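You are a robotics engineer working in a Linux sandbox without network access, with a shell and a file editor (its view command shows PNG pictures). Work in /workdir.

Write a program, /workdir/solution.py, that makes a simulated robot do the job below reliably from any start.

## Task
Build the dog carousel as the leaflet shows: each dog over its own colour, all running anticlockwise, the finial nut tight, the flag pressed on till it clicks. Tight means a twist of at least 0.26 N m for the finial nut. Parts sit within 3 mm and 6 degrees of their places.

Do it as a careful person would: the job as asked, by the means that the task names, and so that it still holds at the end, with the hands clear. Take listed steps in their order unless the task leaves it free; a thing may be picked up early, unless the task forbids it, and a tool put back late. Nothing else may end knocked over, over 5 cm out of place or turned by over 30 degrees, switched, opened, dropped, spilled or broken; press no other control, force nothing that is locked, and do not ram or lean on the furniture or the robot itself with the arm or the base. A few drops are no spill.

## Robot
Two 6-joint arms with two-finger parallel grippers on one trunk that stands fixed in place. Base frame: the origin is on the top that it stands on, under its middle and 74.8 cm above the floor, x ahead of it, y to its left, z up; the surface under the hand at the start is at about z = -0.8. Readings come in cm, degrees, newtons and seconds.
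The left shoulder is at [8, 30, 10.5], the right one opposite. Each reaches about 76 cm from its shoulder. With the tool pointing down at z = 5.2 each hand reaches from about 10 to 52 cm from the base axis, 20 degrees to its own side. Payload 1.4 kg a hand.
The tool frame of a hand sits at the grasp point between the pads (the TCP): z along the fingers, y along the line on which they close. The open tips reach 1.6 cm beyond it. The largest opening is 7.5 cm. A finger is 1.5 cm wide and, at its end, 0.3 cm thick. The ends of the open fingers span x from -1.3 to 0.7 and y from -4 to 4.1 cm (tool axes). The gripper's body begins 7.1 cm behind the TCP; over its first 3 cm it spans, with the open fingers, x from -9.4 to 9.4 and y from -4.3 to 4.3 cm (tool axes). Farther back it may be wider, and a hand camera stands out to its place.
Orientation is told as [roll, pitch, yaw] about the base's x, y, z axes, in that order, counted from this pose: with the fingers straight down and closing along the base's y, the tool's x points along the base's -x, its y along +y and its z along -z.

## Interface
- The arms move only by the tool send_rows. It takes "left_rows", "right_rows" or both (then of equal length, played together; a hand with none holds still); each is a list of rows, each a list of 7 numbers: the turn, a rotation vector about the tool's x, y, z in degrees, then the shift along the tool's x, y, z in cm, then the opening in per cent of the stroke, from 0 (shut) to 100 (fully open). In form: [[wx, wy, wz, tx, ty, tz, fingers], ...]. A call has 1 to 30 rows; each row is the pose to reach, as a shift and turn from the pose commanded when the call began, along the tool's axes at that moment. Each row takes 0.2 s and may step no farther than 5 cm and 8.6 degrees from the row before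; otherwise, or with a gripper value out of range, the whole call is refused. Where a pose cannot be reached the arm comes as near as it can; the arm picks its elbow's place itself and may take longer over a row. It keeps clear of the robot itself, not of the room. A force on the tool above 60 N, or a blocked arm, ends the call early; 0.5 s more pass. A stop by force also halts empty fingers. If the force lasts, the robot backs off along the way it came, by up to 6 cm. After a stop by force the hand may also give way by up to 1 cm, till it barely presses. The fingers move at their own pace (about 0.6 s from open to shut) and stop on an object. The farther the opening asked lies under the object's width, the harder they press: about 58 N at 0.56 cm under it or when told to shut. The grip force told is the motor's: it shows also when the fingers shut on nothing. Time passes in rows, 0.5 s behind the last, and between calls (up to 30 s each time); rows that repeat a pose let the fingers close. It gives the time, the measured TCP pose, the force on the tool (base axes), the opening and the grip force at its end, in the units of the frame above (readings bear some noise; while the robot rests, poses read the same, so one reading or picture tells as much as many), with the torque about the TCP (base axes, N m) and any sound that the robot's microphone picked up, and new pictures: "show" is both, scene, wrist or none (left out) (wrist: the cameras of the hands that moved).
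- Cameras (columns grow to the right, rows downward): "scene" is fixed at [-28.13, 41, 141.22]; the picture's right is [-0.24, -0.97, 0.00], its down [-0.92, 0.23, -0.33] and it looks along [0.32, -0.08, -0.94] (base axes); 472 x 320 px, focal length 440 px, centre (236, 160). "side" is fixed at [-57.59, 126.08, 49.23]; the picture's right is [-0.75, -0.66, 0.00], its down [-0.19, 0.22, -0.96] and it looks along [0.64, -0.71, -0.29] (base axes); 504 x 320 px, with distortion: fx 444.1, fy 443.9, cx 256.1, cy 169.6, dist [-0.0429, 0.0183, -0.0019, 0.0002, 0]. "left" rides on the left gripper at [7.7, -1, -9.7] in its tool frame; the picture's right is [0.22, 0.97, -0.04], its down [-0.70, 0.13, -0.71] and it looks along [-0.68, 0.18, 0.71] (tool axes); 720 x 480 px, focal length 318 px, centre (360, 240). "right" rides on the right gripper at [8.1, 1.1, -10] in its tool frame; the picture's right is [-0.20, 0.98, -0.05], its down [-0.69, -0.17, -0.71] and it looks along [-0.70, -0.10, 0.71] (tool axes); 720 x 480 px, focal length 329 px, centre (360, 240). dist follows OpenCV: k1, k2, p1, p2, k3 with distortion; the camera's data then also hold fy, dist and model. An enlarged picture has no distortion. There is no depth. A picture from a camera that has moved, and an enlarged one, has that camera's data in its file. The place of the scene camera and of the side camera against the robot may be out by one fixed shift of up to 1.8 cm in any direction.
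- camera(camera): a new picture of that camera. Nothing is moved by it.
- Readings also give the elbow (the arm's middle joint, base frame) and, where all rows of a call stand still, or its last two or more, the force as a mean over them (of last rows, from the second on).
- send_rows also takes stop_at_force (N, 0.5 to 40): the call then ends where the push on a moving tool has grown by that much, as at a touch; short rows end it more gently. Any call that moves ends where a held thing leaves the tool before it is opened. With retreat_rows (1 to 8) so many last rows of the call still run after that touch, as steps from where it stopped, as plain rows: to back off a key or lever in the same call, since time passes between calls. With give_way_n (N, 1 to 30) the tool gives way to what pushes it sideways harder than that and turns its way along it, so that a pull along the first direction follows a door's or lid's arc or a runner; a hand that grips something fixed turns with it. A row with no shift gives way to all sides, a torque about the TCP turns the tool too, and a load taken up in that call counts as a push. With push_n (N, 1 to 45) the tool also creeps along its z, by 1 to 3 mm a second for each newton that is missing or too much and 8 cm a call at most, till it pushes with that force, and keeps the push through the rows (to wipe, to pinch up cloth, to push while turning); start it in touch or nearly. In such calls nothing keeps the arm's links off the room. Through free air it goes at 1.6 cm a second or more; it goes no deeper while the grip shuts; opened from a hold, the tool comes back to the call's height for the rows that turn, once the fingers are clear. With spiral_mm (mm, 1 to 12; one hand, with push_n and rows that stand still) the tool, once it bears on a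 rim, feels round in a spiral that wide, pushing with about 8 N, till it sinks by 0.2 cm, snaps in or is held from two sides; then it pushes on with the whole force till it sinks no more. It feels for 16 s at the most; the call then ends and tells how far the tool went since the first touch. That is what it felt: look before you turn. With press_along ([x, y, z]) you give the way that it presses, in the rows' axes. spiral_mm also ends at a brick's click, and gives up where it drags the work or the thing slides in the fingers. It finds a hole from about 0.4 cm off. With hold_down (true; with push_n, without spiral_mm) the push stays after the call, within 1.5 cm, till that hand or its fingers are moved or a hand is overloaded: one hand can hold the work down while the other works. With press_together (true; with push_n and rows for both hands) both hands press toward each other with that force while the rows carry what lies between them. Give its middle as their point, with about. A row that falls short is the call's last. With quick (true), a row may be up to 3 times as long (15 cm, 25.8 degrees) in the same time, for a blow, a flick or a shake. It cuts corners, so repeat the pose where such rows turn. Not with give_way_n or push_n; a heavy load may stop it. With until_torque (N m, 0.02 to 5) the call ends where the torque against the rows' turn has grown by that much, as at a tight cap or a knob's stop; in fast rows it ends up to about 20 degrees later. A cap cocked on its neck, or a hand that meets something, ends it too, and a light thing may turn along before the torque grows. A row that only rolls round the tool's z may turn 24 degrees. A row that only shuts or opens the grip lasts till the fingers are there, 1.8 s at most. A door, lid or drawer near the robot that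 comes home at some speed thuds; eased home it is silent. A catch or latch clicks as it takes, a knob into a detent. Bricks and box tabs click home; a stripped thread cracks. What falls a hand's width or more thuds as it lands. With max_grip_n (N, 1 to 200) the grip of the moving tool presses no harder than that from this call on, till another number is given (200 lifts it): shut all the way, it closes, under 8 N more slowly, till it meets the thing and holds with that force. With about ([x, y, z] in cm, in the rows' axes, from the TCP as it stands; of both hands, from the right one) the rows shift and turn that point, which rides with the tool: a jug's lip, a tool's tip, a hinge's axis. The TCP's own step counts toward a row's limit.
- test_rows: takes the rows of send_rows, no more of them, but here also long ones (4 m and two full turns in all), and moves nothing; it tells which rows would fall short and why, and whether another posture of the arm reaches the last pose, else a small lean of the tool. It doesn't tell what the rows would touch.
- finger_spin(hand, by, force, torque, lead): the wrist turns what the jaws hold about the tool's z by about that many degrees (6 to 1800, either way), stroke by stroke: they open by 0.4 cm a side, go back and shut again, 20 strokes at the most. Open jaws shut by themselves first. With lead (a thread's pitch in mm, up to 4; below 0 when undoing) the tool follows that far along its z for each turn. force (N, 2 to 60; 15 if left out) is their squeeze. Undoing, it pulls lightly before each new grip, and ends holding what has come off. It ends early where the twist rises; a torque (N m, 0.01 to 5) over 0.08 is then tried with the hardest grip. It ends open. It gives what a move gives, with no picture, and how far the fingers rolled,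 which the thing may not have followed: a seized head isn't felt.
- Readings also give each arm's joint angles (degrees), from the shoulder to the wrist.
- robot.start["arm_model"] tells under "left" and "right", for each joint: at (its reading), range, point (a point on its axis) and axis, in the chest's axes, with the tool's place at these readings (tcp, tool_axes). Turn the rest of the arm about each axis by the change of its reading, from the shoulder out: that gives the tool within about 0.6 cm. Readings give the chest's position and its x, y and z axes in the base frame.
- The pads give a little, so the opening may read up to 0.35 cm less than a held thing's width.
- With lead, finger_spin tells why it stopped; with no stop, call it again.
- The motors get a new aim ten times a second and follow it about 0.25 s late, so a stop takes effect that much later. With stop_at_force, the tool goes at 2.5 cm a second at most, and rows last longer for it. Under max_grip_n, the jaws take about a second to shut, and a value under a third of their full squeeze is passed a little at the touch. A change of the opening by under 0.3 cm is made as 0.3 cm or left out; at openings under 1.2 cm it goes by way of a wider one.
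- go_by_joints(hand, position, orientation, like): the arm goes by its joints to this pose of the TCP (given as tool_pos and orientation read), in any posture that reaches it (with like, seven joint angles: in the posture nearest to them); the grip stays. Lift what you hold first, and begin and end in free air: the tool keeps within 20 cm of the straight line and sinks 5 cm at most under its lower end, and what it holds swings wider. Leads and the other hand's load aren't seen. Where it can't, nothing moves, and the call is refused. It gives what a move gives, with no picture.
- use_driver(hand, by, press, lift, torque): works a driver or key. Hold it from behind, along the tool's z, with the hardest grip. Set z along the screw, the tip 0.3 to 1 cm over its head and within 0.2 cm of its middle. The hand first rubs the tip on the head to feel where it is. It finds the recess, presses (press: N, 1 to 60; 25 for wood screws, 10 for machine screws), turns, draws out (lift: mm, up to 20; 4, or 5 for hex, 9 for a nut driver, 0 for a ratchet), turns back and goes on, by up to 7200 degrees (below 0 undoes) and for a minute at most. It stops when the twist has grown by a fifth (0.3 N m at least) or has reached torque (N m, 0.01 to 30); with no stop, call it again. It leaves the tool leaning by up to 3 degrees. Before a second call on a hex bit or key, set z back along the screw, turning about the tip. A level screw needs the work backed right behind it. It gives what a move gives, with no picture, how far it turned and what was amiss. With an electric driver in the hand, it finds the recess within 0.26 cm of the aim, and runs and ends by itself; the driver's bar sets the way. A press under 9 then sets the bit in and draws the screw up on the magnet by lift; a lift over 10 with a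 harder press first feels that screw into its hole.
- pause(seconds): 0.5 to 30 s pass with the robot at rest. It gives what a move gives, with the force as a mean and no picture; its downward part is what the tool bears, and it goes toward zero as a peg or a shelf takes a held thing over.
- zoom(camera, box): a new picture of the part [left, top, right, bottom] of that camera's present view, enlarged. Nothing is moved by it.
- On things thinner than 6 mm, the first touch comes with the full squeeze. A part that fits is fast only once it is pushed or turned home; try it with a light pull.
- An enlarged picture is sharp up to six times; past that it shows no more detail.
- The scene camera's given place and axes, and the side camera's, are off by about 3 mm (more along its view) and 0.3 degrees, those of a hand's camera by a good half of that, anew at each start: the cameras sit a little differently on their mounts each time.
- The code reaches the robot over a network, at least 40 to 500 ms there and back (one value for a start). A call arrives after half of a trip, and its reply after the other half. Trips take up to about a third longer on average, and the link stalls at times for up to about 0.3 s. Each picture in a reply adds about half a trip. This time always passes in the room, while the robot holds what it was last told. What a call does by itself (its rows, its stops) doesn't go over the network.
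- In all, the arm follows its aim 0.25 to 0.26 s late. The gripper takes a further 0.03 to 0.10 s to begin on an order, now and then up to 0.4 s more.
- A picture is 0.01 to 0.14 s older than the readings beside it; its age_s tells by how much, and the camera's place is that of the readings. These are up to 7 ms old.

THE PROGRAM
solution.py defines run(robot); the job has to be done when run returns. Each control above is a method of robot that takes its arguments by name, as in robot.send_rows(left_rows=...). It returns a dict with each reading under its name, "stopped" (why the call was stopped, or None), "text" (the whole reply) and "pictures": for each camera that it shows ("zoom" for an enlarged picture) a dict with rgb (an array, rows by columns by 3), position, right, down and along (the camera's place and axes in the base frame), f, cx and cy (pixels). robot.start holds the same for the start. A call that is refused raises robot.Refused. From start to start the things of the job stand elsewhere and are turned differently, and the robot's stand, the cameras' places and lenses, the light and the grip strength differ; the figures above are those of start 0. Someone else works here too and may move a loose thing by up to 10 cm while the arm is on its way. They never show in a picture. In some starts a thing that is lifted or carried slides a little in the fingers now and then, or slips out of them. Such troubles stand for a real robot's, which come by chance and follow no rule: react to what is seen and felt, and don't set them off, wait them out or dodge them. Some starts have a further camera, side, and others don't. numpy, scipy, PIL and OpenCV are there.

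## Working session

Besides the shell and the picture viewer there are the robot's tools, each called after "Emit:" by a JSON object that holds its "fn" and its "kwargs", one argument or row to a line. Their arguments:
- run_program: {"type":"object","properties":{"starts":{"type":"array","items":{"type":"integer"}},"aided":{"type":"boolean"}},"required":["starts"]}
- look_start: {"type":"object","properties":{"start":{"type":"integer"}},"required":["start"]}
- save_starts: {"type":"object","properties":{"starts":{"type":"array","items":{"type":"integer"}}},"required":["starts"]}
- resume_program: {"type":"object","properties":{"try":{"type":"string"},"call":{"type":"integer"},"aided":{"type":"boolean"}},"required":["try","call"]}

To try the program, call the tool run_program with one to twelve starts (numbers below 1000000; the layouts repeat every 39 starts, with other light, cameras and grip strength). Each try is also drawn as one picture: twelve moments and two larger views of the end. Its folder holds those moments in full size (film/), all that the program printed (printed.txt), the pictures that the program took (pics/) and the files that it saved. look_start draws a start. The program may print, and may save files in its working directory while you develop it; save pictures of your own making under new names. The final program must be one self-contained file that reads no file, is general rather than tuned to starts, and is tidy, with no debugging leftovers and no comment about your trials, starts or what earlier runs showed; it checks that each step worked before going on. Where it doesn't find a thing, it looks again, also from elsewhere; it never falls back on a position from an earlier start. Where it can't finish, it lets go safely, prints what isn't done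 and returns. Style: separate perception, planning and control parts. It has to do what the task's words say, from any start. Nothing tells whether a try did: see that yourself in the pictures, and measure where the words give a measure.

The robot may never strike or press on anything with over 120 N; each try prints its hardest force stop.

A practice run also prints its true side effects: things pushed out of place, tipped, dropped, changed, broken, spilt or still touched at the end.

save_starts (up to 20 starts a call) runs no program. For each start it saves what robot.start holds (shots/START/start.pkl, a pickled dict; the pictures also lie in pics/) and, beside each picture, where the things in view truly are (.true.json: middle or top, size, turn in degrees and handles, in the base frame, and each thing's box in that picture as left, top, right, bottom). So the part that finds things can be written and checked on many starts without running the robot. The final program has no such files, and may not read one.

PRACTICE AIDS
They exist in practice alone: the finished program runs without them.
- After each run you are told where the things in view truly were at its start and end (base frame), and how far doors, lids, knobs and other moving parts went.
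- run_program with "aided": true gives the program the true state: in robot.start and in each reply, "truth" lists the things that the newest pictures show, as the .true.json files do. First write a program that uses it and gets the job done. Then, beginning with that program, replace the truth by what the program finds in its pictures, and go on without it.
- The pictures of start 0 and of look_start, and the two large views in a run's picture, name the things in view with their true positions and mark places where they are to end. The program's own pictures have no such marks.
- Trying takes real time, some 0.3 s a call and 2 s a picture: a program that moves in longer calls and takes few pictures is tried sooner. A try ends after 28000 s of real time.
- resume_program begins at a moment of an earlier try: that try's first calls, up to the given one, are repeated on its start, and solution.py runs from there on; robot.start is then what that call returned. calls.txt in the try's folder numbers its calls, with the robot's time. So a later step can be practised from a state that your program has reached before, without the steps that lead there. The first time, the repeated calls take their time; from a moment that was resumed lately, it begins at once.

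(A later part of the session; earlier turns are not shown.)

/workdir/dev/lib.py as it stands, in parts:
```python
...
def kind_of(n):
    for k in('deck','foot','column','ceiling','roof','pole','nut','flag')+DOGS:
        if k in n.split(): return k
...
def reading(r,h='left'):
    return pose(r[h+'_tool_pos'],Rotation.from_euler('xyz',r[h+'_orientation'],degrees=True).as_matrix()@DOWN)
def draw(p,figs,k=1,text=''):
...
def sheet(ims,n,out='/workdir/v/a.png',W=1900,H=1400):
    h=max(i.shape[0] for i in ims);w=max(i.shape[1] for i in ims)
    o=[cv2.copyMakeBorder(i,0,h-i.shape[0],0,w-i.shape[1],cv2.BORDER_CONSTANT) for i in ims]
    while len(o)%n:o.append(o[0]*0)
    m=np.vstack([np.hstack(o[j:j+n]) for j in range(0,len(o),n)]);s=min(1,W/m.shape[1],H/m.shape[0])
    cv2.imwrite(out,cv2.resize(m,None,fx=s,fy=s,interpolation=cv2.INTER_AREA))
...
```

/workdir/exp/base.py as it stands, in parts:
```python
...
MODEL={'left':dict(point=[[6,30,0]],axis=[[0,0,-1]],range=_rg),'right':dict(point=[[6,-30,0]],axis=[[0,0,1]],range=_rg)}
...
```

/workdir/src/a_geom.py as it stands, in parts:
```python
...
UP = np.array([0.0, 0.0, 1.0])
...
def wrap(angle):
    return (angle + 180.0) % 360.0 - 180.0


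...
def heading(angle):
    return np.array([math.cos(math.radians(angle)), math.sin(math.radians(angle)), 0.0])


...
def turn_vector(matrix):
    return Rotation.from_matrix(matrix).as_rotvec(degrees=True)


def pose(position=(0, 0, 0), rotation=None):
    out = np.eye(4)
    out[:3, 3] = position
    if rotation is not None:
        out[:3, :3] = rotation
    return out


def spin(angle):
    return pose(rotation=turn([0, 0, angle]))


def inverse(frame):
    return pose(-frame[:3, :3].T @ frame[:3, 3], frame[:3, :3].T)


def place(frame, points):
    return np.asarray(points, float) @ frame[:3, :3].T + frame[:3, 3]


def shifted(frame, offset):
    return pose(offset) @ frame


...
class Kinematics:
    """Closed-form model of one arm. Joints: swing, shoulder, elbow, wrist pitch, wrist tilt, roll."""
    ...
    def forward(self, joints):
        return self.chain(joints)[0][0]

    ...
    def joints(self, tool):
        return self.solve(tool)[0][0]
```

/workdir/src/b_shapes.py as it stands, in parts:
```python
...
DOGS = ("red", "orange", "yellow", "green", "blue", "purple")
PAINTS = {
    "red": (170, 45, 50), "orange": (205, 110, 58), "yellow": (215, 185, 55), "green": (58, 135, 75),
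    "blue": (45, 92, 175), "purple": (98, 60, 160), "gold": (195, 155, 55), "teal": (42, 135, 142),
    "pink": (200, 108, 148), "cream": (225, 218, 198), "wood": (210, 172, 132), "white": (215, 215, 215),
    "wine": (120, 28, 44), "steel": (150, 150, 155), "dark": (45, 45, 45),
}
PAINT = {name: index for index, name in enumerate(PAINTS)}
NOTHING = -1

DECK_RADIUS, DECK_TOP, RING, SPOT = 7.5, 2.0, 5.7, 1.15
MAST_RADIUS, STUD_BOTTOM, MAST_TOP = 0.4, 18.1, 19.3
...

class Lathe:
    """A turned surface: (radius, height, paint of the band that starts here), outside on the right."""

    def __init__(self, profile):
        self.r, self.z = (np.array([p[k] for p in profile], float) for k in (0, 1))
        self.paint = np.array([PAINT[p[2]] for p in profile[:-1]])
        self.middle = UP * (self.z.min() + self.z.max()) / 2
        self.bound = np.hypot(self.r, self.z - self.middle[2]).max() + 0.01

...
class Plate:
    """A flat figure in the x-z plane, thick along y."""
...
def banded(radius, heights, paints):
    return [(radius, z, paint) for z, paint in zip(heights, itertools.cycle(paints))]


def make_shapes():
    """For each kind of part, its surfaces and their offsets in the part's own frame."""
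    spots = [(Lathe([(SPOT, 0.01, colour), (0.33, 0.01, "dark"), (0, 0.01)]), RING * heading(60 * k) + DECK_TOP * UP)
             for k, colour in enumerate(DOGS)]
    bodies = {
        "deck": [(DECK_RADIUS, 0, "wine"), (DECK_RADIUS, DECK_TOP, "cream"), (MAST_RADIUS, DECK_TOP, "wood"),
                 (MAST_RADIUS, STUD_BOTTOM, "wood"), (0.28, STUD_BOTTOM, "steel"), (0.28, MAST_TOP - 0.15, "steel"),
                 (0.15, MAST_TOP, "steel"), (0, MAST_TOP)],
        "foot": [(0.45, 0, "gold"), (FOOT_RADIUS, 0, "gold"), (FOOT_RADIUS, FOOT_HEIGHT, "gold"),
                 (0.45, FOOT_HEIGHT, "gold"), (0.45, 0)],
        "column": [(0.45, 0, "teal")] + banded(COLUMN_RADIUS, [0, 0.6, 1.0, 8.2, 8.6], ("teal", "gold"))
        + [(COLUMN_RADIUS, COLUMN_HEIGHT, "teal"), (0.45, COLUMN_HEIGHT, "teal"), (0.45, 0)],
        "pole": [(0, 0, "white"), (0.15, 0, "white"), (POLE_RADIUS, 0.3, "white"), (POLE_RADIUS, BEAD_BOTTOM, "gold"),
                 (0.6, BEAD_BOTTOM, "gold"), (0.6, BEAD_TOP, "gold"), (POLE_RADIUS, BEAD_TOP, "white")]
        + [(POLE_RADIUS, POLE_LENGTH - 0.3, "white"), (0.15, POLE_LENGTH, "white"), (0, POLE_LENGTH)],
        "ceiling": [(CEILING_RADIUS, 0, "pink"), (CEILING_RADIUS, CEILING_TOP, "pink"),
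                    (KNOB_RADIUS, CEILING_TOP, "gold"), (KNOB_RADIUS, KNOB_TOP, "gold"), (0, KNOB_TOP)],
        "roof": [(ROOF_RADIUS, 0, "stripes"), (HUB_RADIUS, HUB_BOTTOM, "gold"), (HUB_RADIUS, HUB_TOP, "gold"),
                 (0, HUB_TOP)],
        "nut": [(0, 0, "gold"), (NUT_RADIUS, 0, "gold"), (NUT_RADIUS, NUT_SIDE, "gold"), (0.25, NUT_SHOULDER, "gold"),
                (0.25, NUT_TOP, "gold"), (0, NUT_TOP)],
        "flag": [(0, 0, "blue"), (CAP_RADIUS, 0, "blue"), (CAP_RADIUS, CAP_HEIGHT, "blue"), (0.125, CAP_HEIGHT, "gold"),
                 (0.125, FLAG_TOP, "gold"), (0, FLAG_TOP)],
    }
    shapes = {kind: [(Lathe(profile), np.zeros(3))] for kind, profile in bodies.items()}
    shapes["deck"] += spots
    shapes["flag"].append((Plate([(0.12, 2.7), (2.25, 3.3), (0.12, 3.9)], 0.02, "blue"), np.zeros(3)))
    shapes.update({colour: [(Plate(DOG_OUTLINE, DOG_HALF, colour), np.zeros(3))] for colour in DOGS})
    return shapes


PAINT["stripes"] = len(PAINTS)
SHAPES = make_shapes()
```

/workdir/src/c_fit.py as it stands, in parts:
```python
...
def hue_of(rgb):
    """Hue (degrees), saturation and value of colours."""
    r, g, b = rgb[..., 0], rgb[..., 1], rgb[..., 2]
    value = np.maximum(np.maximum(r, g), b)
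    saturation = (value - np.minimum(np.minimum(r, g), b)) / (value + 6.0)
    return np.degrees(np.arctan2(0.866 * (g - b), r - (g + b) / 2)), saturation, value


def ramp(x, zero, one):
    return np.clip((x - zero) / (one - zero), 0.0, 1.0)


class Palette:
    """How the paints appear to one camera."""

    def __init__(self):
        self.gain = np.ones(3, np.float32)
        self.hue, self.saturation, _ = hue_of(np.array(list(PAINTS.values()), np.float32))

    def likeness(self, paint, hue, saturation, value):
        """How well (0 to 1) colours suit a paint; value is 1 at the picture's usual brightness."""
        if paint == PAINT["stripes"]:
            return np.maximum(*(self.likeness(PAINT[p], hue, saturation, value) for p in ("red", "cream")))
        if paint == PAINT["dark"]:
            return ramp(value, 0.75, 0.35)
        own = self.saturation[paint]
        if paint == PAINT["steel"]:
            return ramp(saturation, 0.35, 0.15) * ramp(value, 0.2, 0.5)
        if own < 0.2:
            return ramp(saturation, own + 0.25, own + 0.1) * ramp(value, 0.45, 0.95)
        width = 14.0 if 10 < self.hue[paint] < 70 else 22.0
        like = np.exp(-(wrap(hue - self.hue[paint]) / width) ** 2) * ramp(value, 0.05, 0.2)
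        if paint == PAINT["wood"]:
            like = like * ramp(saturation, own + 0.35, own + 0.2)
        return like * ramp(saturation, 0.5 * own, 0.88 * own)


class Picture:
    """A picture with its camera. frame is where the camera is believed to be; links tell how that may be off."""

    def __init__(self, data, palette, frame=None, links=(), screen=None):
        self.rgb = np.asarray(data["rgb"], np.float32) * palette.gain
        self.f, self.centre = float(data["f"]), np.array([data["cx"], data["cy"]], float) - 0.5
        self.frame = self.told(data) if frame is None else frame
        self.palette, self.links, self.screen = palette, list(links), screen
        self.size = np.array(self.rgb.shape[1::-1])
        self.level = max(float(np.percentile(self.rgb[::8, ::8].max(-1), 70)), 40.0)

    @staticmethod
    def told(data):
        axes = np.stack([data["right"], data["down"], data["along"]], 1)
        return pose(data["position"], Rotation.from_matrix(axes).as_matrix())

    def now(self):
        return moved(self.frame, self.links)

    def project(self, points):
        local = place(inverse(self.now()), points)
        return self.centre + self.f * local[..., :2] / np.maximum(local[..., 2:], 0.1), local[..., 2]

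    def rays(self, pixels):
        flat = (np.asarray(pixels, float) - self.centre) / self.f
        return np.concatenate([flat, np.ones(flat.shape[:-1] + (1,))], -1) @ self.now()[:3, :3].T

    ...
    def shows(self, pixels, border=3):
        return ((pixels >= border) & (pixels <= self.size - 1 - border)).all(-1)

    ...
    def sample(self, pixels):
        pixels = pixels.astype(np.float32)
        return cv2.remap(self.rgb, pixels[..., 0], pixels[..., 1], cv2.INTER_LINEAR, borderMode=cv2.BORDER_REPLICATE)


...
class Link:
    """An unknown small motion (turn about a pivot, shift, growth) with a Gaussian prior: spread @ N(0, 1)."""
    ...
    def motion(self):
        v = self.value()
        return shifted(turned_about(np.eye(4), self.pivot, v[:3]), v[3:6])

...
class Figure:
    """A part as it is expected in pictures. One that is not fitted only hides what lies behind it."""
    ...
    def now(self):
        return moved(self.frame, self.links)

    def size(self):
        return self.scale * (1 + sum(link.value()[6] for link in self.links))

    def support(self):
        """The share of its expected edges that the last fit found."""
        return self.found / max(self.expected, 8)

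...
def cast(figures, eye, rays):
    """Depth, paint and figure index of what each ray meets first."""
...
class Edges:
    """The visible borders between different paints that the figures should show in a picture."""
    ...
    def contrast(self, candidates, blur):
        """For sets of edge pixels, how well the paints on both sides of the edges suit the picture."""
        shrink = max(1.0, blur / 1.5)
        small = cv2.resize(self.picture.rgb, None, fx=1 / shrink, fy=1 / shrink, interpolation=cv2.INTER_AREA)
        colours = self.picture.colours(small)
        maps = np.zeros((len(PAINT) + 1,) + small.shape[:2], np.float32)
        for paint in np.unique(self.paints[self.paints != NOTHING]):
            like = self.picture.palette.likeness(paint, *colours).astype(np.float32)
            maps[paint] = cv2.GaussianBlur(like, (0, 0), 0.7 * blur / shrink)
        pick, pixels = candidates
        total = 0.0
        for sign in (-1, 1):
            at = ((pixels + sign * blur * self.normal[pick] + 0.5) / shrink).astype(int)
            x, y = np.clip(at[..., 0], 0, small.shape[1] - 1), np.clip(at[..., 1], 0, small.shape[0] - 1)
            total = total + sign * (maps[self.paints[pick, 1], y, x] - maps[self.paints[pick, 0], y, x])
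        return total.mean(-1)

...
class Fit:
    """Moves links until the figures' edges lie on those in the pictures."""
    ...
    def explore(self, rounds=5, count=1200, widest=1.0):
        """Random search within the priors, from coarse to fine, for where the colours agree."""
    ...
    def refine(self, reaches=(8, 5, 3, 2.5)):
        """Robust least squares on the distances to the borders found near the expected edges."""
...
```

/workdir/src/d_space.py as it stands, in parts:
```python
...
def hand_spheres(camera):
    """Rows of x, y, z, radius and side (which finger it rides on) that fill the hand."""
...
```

```bash
cd /workdir && python3 - <<'E'
s=open('src/b_shapes.py').read()
a=s.index('DECK_RADIUS, DECK_TOP');b=s.index('class Lathe')
s=s[:a]+'''DECK_RADIUS, DECK_TOP, RING, SPOT, SOCKET = 7.5, 2.0, 5.7, 1.15, 0.38
MAST_RADIUS, STUD_RADIUS, STUD_BOTTOM, MAST_TOP, BORE = 0.4, 0.3, 18.1, 19.3, 0.43
FOOT_RADIUS, FOOT_HEIGHT = 2.5, 1.0
COLUMN_RADIUS, COLUMN_HEIGHT = 1.7, 9.6
POLE_RADIUS, POLE_LENGTH, POLE_SEAT, BEAD_RADIUS, BEAD_BOTTOM, BEAD_TOP = 0.35, 11.8, 0.5, 0.6, 3.1, 4.0
RACK_PITCH, RACK_HALF, RACK_TOP = 3.8, (5.7, 3.8), 2.0
CEILING_RADIUS, CEILING_SEAT, CEILING_TOP, KNOB_RADIUS, KNOB_TOP = 7.55, 1.0, 1.6, 1.5, 3.2
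ROOF_RADIUS, HUB_RADIUS, HUB_BOTTOM, HUB_TOP = 7.0, 1.3, 3.3, 4.93
NUT_RADIUS, NUT_SIDE, NUT_SHOULDER, PEG_RADIUS, NUT_TOP = 1.39, 1.2, 1.6, 0.3, 2.6
CAP_RADIUS, CAP_HEIGHT, STAFF_RADIUS, FLAG_TOP = 0.8, 1.5, 0.125, 4.2
PENNANT = [(0.12, 2.7), (2.35, 3.3), (0.12, 3.9)]
DOG_HALF, DOG_BELLY, DOG_BACK, DOG_HOLE = 0.6, 0.85, 2.03, 0.37
DOG_OUTLINE = [(-1.77, 0), (-1.1, 0), (-1.1, 0.15), (-1.2, 0.33), (-1.14, 0.78), (-1.05, 0.85), (0.89, 0.85),
               (1.02, 0), (1.67, 0), (1.67, 0.15), (1.49, 0.32), (1.4, 1.0), (1.55, 1.2), (1.6, 1.45), (1.55, 1.72),
               (1.75, 2.08), (1.94, 2.16), (2.37, 2.07), (2.55, 2.15), (2.61, 2.33), (2.52, 2.53), (2.17, 2.65),
               (1.92, 2.92), (1.62, 3.0), (1.32, 2.9), (1.09, 2.62), (0.79, 2.04), (-1.23, 2.02), (-1.58, 1.9),
               (-1.83, 2.1), (-2.03, 2.62), (-2.15, 2.67), (-2.27, 2.55), (-2.06, 1.95), (-1.76, 1.6),
               (-1.76, 1.3), (-1.63, 1.03)]


'''+s[b:]
a=s.index('def make_shapes')
s=s[:a]+'''def make_shapes():
    """For each kind of part, its surfaces and their offsets in the part's own frame."""
    bands = [z + k for z in np.arange(4.65, 11.0, 1.2) for k in (0, 0.5)]
    bodies = {
        "deck": [(DECK_RADIUS, 0, "wine"), (DECK_RADIUS, DECK_TOP, "cream"), (0, DECK_TOP)],
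        "mast": [(MAST_RADIUS, DECK_TOP, "wood"), (MAST_RADIUS, STUD_BOTTOM - 0.1, "wood"),
                 (STUD_RADIUS, STUD_BOTTOM, "steel"), (STUD_RADIUS, MAST_TOP - 0.1, "steel"),
                 (0.2, MAST_TOP, "steel"), (0, MAST_TOP)],
        "foot": [(BORE, 0, "gold"), (FOOT_RADIUS, 0, "gold"), (FOOT_RADIUS, FOOT_HEIGHT, "gold"),
                 (BORE, FOOT_HEIGHT, "gold"), (BORE, 0)],
        "column": [(0, 0, "teal")] + banded(COLUMN_RADIUS, [0, 0.6, 1.2, 8.4, 9.0], ("teal", "gold"))
        + [(COLUMN_RADIUS, COLUMN_HEIGHT, "teal"), (0, COLUMN_HEIGHT)],
        "pole": [(0, 0, "white"), (0.2, 0, "white"), (POLE_RADIUS, 0.25, "white"), (POLE_RADIUS, 2.1, "gold"),
                 (POLE_RADIUS, 2.6, "white"), (POLE_RADIUS, BEAD_BOTTOM, "gold"),
                 (BEAD_RADIUS, BEAD_BOTTOM + 0.3, "gold"), (BEAD_RADIUS, BEAD_TOP, "gold"),
                 (POLE_RADIUS, BEAD_TOP, "white")] + banded(POLE_RADIUS, bands, ("gold", "white"))
        + [(POLE_RADIUS, POLE_LENGTH - 0.25, "white"), (0.2, POLE_LENGTH, "white"), (0, POLE_LENGTH)],
        "ceiling": [(0, 0, "pink"), (CEILING_RADIUS, 0, "pink"), (CEILING_RADIUS, CEILING_TOP, "pink"),
                    (KNOB_RADIUS, CEILING_TOP, "gold"), (KNOB_RADIUS, KNOB_TOP, "gold"), (0, KNOB_TOP)],
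        "roof": [(0, 0, "stripes"), (ROOF_RADIUS, 0, "stripes"), (HUB_RADIUS, HUB_BOTTOM, "gold"),
                 (HUB_RADIUS, HUB_TOP, "gold"), (0, HUB_TOP)],
        "nut": [(0, 0, "gold"), (NUT_RADIUS, 0, "gold"), (NUT_RADIUS, NUT_SIDE, "gold"),
                (PEG_RADIUS, NUT_SHOULDER, "gold"), (PEG_RADIUS, NUT_TOP - 0.15, "gold"), (0.18, NUT_TOP, "gold"),
                (0, NUT_TOP)],
        "flag": [(0, 0, "blue"), (CAP_RADIUS, 0, "blue"), (CAP_RADIUS, CAP_HEIGHT, "blue"),
                 (STAFF_RADIUS, CAP_HEIGHT, "gold"), (STAFF_RADIUS, FLAG_TOP, "gold"), (0, FLAG_TOP)],
    }
    origin = np.zeros(3)
    shapes = {kind: [(Lathe(profile), origin)] for kind, profile in bodies.items()}
    shapes["deck"] += shapes.pop("mast")
    shapes["flag"].append((Plate(PENNANT, 0.02, "blue"), origin))
    long, wide = RACK_HALF
    shapes["rack"] = [(Plate([(-long, 0), (long, 0), (long, RACK_TOP), (-long, RACK_TOP)], wide, "wood"), origin)]
    hole = Plate([(x * DOG_HOLE, DOG_BACK + z) for x, z in ((-1, -0.04), (1, -0.04), (1, 0.03), (-1, 0.03))],
                 DOG_HOLE, "dark")
    for k, colour in enumerate(DOGS):
        spot = Lathe([(SPOT, 0.01, colour), (SOCKET, 0.01, "dark"), (0, 0.01)])
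        shapes["deck"].append((spot, RING * heading(60 * k) + DECK_TOP * UP))
        shapes[colour] = [(Plate(DOG_OUTLINE, DOG_HALF, colour), origin), (hole, origin)]
    return shapes


PAINT["stripes"] = len(PAINTS)
SHAPES = make_shapes()
'''
open('src/b_shapes.py','w').write(s)
E
cat >> dev/lib.py <<'E'
def truth_of(s): return json.load(open(f'/workdir/shots/{s}/pics/000_scene.true.json'))['things']
def truth_figs(tr,kinds=None):
    s=(tr[0]['size'][0]+tr[0]['size'][2])/(15+19.3);out=[]
    for t in tr:
        k=kind_of(t['name']);F=pose([*t['centre'][:2],t['foot_top_z'][0]])@spin(t['yaw']-90*(k=='deck'))
        if k in DOGS:F=F@pose([-.17*s,0,0])
        if k!='flag':out.append(Figure(k,F,s,fitted=kinds is None or k in kinds))
    return out
def paint_samples(p,figs,step=4):
    g=np.stack(np.meshgrid(np.arange(2,p.size[0],step),np.arange(2,p.size[1],step)),-1)
    _,pa,ow=cast(figs,p.now()[:3,3],p.rays(g.reshape(-1,2)));lab=(ow*100+pa).reshape(g.shape[:2])
    ok=ndimage.minimum_filter(lab,3)==ndimage.maximum_filter(lab,3)
    return {(figs[l//100].kind if l>=0 else '',list(PAINT)[l%100] if l>=0 else 'table'):p.rgb[g[...,1],g[...,0]][ok&(lab==l)] for l in np.unique(lab[ok])}
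E
cat > dev/u1.py <<'E'
exec(open('dev/lib.py').read())
for run,s in [(12,0),(13,1),(13,3),(12,4),(13,6),(13,9),(13,11),(12,44),(12,70),(12,119),(12,55),(12,25),(13,31)]:
    L=pickle.load(open(f'runs/0{run}_start{s}/log.pkl','rb'));tr=truth_of(s);pal=Palette()
    sc=[e['r']['pictures']['scene'] for e in L if e['tag']=='scene'][0]
    rgb=np.float32(sc['rgb']).reshape(-1,3);m=rgb.min(1);ok=rgb.max(1)<250;w=np.median(rgb[ok&(m>np.percentile(m[ok],92))],0);pal.gain=w.mean()/w
    Z=[e['r']['pictures']['zoom'] for e in L if e['tag']=='zoom'];figs=truth_figs(tr)
    lk=Link(figs[0].frame[:3,3],[0,0,.3,1.3,1.3,1.3]);ps=[Picture(z,pal,links=[lk]) for z in Z]
    Fit([Picture(sc,pal,links=[lk])],figs).explore();Fit(ps[:5],figs).refine((20,10,5,3))
    S={}
    for p in ps:
        for k,v in paint_samples(p,figs).items(): S.setdefault(k,[]).append(v)
    f=lambda k:'%4d %2d'%tuple(np.array(hue_of(np.median(np.vstack(S[k]),0))[:2])*[1,100]) if k in S else '   -  -'
    keys=[('','table'),('deck','cream'),('foot','gold'),('ceiling','gold'),('roof','gold'),('yellow','yellow'),('deck','yellow'),('orange','orange'),('deck','orange'),('red','red'),('deck','red'),('green','green'),('deck','green'),('blue','blue'),('deck','blue'),('deck','purple'),('column','teal'),('ceiling','pink'),('deck','wood')]
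    if s==0:print(' '*22+'|'.join(f'{a[:3]:>3}.{b[:3]}' for a,b in keys))
    print('%3d'%s,'%.2f %.2f %.2f'%tuple(pal.gain),'%2d'%(figs[0].support()*99),'|'.join(f(k) for k in keys))
E
python3 dev/u1.py
```

```text
                         .tab|dec.cre|foo.gol|cei.gol|roo.gol|yel.yel|dec.yel|ora.ora|dec.ora|red.red|dec.red|gre.gre|dec.gre|blu.blu|dec.blu|dec.pur|col.tea|cei.pin|dec.woo
  0 0.98 1.00 1.02 91   44 40|  48 14|  42 65|  41 60|  38 62|  46 79|  49 74|  19 73|  22 72|  -1 67|   1 66| 130 49| 132 43|-138  8|-138 66| -97 51|-175 63| -22 39|  33 39
  1 0.92 1.02 1.07 92   41 42|  48 15|  43 65|  41 68|  42 70|  47 79|  50 75|  22 78|  24 73|   2 71|   5 69| 131 47| 134 44|-138 68|-137 62| -96 51|-168 64| -20 43|  38 42
  3 0.93 0.97 1.12 77   47 26|  50 15|  43 59|  40 58|  45 61|  44 77|  50 73|  18 73|   -  -|  -5 68|   4 66| 125 49| 132 43|-140 67|   -  -| -95 49|-177 62| -27 39|  37 42
  4 0.97 1.00 1.03 87   34 26|  49 15|  41 60|  42 52|  44 60|  47 68|  50 67|  23 69|  28 69|   3 64|   -  -| 131 41| 135 36|-138 59|-135 57|   -  -|-169 50| -18 35|  40 37
  6 0.90 0.99 1.13 79   51 45|  52 15|  42 52|  45 63|  47 58|  51 78|  49 70|  29 81|  25 69|   8 73|   5 66| 129 44| 130 39|-137 62|-137 58| -95 46|-175 54| -12 38|  37 38
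  9 1.03 0.95 1.02 87   17 22|  50 16|  46 60|  41 60|  44 61|  48 70|  50 74|  23 70|  25 75|   1 64|   6 68| 133 44| 136 45|-138 62|-137 64| -94 50|-176 58| -21 39|  39 38
 11 0.98 1.00 1.02 86   33 39|  40 18|  44 63|  41 66|  42 63|  50 77|  45 80|  24 79|  17 72|   2 68|  -5 67| 129 48| 121 46|-138 64|-143 69|-101 53| 179 62| -22 41|  33 38
 44 0.98 0.99 1.03 89   46 32|  43 18|  43 60|  44 62|  42 69|  49 83|  45 76|  24 83|  19 72|   5 77|  -1 64| 132 51| 124 43|-136 69|-141 66| -98 53|-169 67| -16 39|  32 41
 70 0.91 1.00 1.11 92   27 35|  60 13|  42 60|  44 53|  44 65|  47 79|  51 74|  19 75|   -  -|  -4 69|   3 63| 123 49| 132 45|-142 70|-139 64| -98 51|-177 58| -31 37|  41 34
119 0.93 0.99 1.09 76   47 43|  50 12|  45 59|  47 62|  46 66|  49 72|  52 67|  26 73|  28 70|   5 68|   9 66| 132 44| 140 39|-136 63|-134 57| -93 46|-171 52|  -8 36|  41 36
 55 0.95 1.00 1.05 79   36 33|  44 16|  44 61|  44 62|  40 54|  49 70|   -  -|  24 75|  21 70|   4 67|   -  -| 126 40| 128 41|-137 59|-140 63|   -  -| 179 56| -13 38|  35 42
 25 0.93 1.02 1.06 88   33 24|  39 15|  43 47|  43 55|  45 59|  50 75|  45 65|  26 77|  20 65|   6 69|  -1 59| 135 43| 127 37|-135 60|-140 59| -96 46| 173 31| -10 36|  31 37
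 31 1.00 0.98 1.02 86   45 37|  49 13|  45 56|  41 58|  40 64|  50 71|  52 75|  24 72|   -  -|   3 67|   6 68| 135 44|   -  -|-136 64|-135 64| -94 51|-172 64| -24 38|  41 34
```

```bash
cd /workdir && python3 - <<'E'
s=open('src/b_shapes.py').read()
a=s.index('PAINTS = {');b=s.index('PAINT = {')
s=s[:a]+'''PAINTS = {  # hue, its tolerance, saturation
    "red": (2, 14, 0.67), "orange": (23, 13, 0.73), "yellow": (49, 13, 0.73), "green": (131, 28, 0.43),
    "blue": (-138, 20, 0.62), "purple": (-96, 20, 0.5), "gold": (43, 14, 0.6), "teal": (-175, 22, 0.55),
    "pink": (-19, 22, 0.39), "wood": (36, 16, 0.38), "wine": (-5, 22, 0.6), "cream": (48, 0, 0.15),
    "white": (0, 0, 0.05), "steel": (0, 0, 0.05), "dark": (0, 0, 0), "stripes": (0, 0, 0),
}
'''+s[b:]
s=s.replace('PAINT["stripes"] = len(PAINTS)\n','')
open('src/b_shapes.py','w').write(s)
s=open('src/c_fit.py').read()
a=s.index('class Palette');b=s.index('class Picture')
s=s[:a]+'''class Palette:
    """One camera's colour balance, and the colour of the table top under it."""

    def __init__(self, gain=(1, 1, 1), table=None):
        self.gain, self.table = np.float32(gain) / np.float32(np.mean(gain)), table

    @classmethod
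    def from_whites(cls, rgb):
        rgb = np.float32(rgb).reshape(-1, 3)
        rgb = rgb[rgb.max(1) < 250]
        return cls(1 / np.median(rgb[rgb.min(1) >= np.percentile(rgb.min(1), 92)], 0))

    def bare(self, hue, saturation):
        """How much (0 to 1) colours look like the table top."""
        if self.table is None:
            return 0 * hue
        own_hue, own, _ = hue_of(self.table)
        return np.exp(-((wrap(hue - own_hue) * own / 3.0) ** 2 + ((saturation - own) / 0.1) ** 2) ** 2)

    def likeness(self, paint, hue, saturation, value):
        """How well (0 to 1) colours suit a paint; value is 1 at the picture's usual brightness."""
        name = list(PAINTS)[paint]
        own_hue, tolerance, own = PAINTS[name]
        if name == "stripes":
            return np.maximum(*(self.likeness(PAINT[p], hue, saturation, value) for p in ("red", "cream")))
        if name == "dark":
            return ramp(value, 0.8, 0.35)
        if not tolerance:
            like = ramp(saturation, own + 0.28, own + 0.12) * ramp(value, 0.25, 0.5 if name == "steel" else 0.75)
        else:
            like = np.exp(-(wrap(hue - own_hue) / tolerance) ** 2) * ramp(value, 0.05, 0.2)
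            like = like * ramp(saturation, 0.45 * own, 0.82 * own)
        if name == "wood":
            return like * ramp(saturation, own + 0.3, own + 0.15) * (1 - 0.5 * self.bare(hue, saturation))
        return like * (1 - 0.85 * self.bare(hue, saturation))


'''+s[b:]
s=s.replace('np.zeros((len(PAINT) + 1,)','np.zeros((len(PAINT) + 1,)')
open('src/c_fit.py','w').write(s)
E
cat > dev/u2.py <<'E'
exec(open('dev/lib.py').read())
def twist(A,B): return np.r_[turn_vector(A[:3,:3]@B[:3,:3].T),A[:3,3]-B[:3,3]]
def jac(f,x):
    T=f(x);return T,np.stack([twist(f(x+1e-3*e),T)/1e-3 for e in np.eye(len(x))],1)
for s in map(int,sys.argv[1:]):
    L=pickle.load(open(f'runs/013_start{s}/log.pkl','rb'));tr=truth_of(s);figs=truth_figs(tr)
    sc=[e['r']['pictures']['scene'] for e in L if e['tag']=='scene'][0];spal=Palette.from_whites(sc['rgb'])
    g=figs[0].frame[:3,3]+np.array([r*heading(a) for r in range(9,24,2) for a in range(90,271,6)])
    def tablecol(p):
        u,d=p.project(g);c=p.sample(u[p.shows(u)&(d>3)][None])[0] if (p.shows(u)&(d>3)).any() else np.zeros((0,3));return c[c.max(1)>.55*p.level]
    spal.table=np.median(tablecol(Picture(sc,spal)),0);ims=[];out={}
    for h in('left','right'):
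        if h=='right' and s in(1,3): continue
        K=Kinematics(MODEL[h]);V=[]
        for e in L:
            if e.get('hand')==h and 'cmd' in e: T=reading(e['r'],h);cmd=e['cmd']
            if e.get('hand')==h and e['tag'] in('look','near'): V.append((T,cmd,e['r']['pictures'][h],e['tag']))
        c=np.vstack([tablecol(Picture(v[2],Palette())) for v in V]);pal=Palette(spal.table/np.median(c/c.sum(1,keepdims=True),0),spal.table)
        x=np.zeros(12);P=np.diag([1.5,1.5,1.5,4,4,5,.8,.8,.8,.3,.3,.3])**2
        for ps in(0,1):
          o=[]
          order=sorted(V[:44],key=lambda v:-len(Edges(Picture(v[2],pal),figs[:1]).owner))[:8] if ps==0 else V
          for T,cmd,d,tag in order:
            q=K.joints(T);W,J=jac(lambda x:shifted(K.forward(q+x[:6])@pose(x[9:]),x[6:9]),x)
            N=np.diag([.5]*3+[.3]*3)**2;root=np.linalg.cholesky(J@P@J.T+N);lk=Link(W[:3,3],root)
            H=hand_spheres([8,0,-10])[:-16];H[:,1]+=H[:,4]*3.75;H=np.c_[place(W,H[:,:3]),H[:,3]+.25]
            p=Picture(d,pal,W@inverse(T)@Picture.told(d),[lk])
            for f in figs:f.fitted=f.kind!='pole'
            Fit([p],figs).explore(rounds=3 if ps else 5,count=500 if ps else 1500).refine((10,6,4))
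            W2=lk.motion()@W;lk2=Link(W2[:3,3],[3,3,3,1.5,1.5,1.5]);H[:,:3]=place(lk.motion(),H[:,:3])
            p=Picture(d,pal,p.now(),[lk2],H);F=Fit([p],figs).refine((4,3,2.5))
            fo,ex=sum(f.found for f in figs),sum(f.expected for f in figs);M=lk2.motion()@W2
            I=F.information/np.outer(lk2.spread.diagonal(),lk2.spread.diagonal())
            if fo>80 and fo>.55*ex:
                R=np.linalg.inv(I+1e-3*np.eye(6))+N;G=P@J.T@np.linalg.inv(J@P@J.T+R);x=x+G@twist(M,W);P=P-G@J@P
                o.append((q,K.joints(cmd),M,I,tag))
            if ps and len(ims)<12 and h=='left' and (fo<=.55*ex or len(o)%7==0):ims.append(draw(p,figs,text=f'{fo}/{ex}'))
        print(s,h,pal.gain,len(o),len(V),x);out[h]=(o,inverse(T)@Picture.told(d))
    pickle.dump(out,open(f'dev/cal{s}.pkl','wb'));sheet(ims,4,f'v/c{s}.png')
E
export OMP_NUM_THREADS=1; (time python3 dev/u2.py 6 1 9) & (python3 dev/u2.py 3 11 31); wait
```

```text
6 left [0.85 0.99 1.16] 55 55 [-0.71  0.24 -0.29 -5.23 -1.58 -2.79 -2.42  0.04 -0.1  -0.   -0.04 -0.42]
6 right [0.94 1.04 1.02] 14 14 [ 0.32  0.18  0.1   5.02  1.8  -0.04  1.78  0.08 -0.56 -0.12 -0.11 -0.09]
1 left [1.01 1.05 0.94] 53 56 [-0.64 -0.28 -0.59 -4.17 -2.09  1.48 -2.01  0.07 -0.43 -0.06 -0.2  -0.26]
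9 left [0.98 1.02 1.01] 53 56 [ 0.7   0.01 -0.33  0.37  1.83 -4.42 -0.   -0.38 -0.48 -0.06  0.13 -0.19]
9 right [1.03 0.96 1.01] 14 14 [ 0.04  2.12 -1.26  3.41  1.66 -3.41  0.73  0.09 -0.02 -0.03 -0.   -0.05]
3 left [0.92 1.   1.08] 53 56 [-0.62 -0.65 -0.2  -2.46 -2.64  1.72 -1.16  0.42 -0.66 -0.13 -0.06 -0.14]
11 left [0.97 1.02 1.01] 56 56 [-0.74  0.22 -1.17  3.55  0.36  2.05  0.61 -0.28 -1.13 -0.09 -0.12 -0.21]
11 right [0.98 1.03 1.  ] 14 14 [-0.86  0.17 -0.18 -1.27 -1.97  0.3  -0.83 -0.12 -0.51 -0.22 -0.09  0.1 ]
31 left [0.98 1.04 0.98] 55 55 [-0.47 -0.05  0.08  0.26 -0.38  6.22 -0.1   0.34 -0.47  0.16 -0.21 -0.34]
31 right [0.99 1.06 0.95] 13 14 [ 0.02  0.19  0.22 -0.23  0.62 -0.39 -0.09  0.07 -0.38 -0.11  0.05 -0.23]
real	1m3.220s
user	1m1.874s
sys	0m0.731s
```

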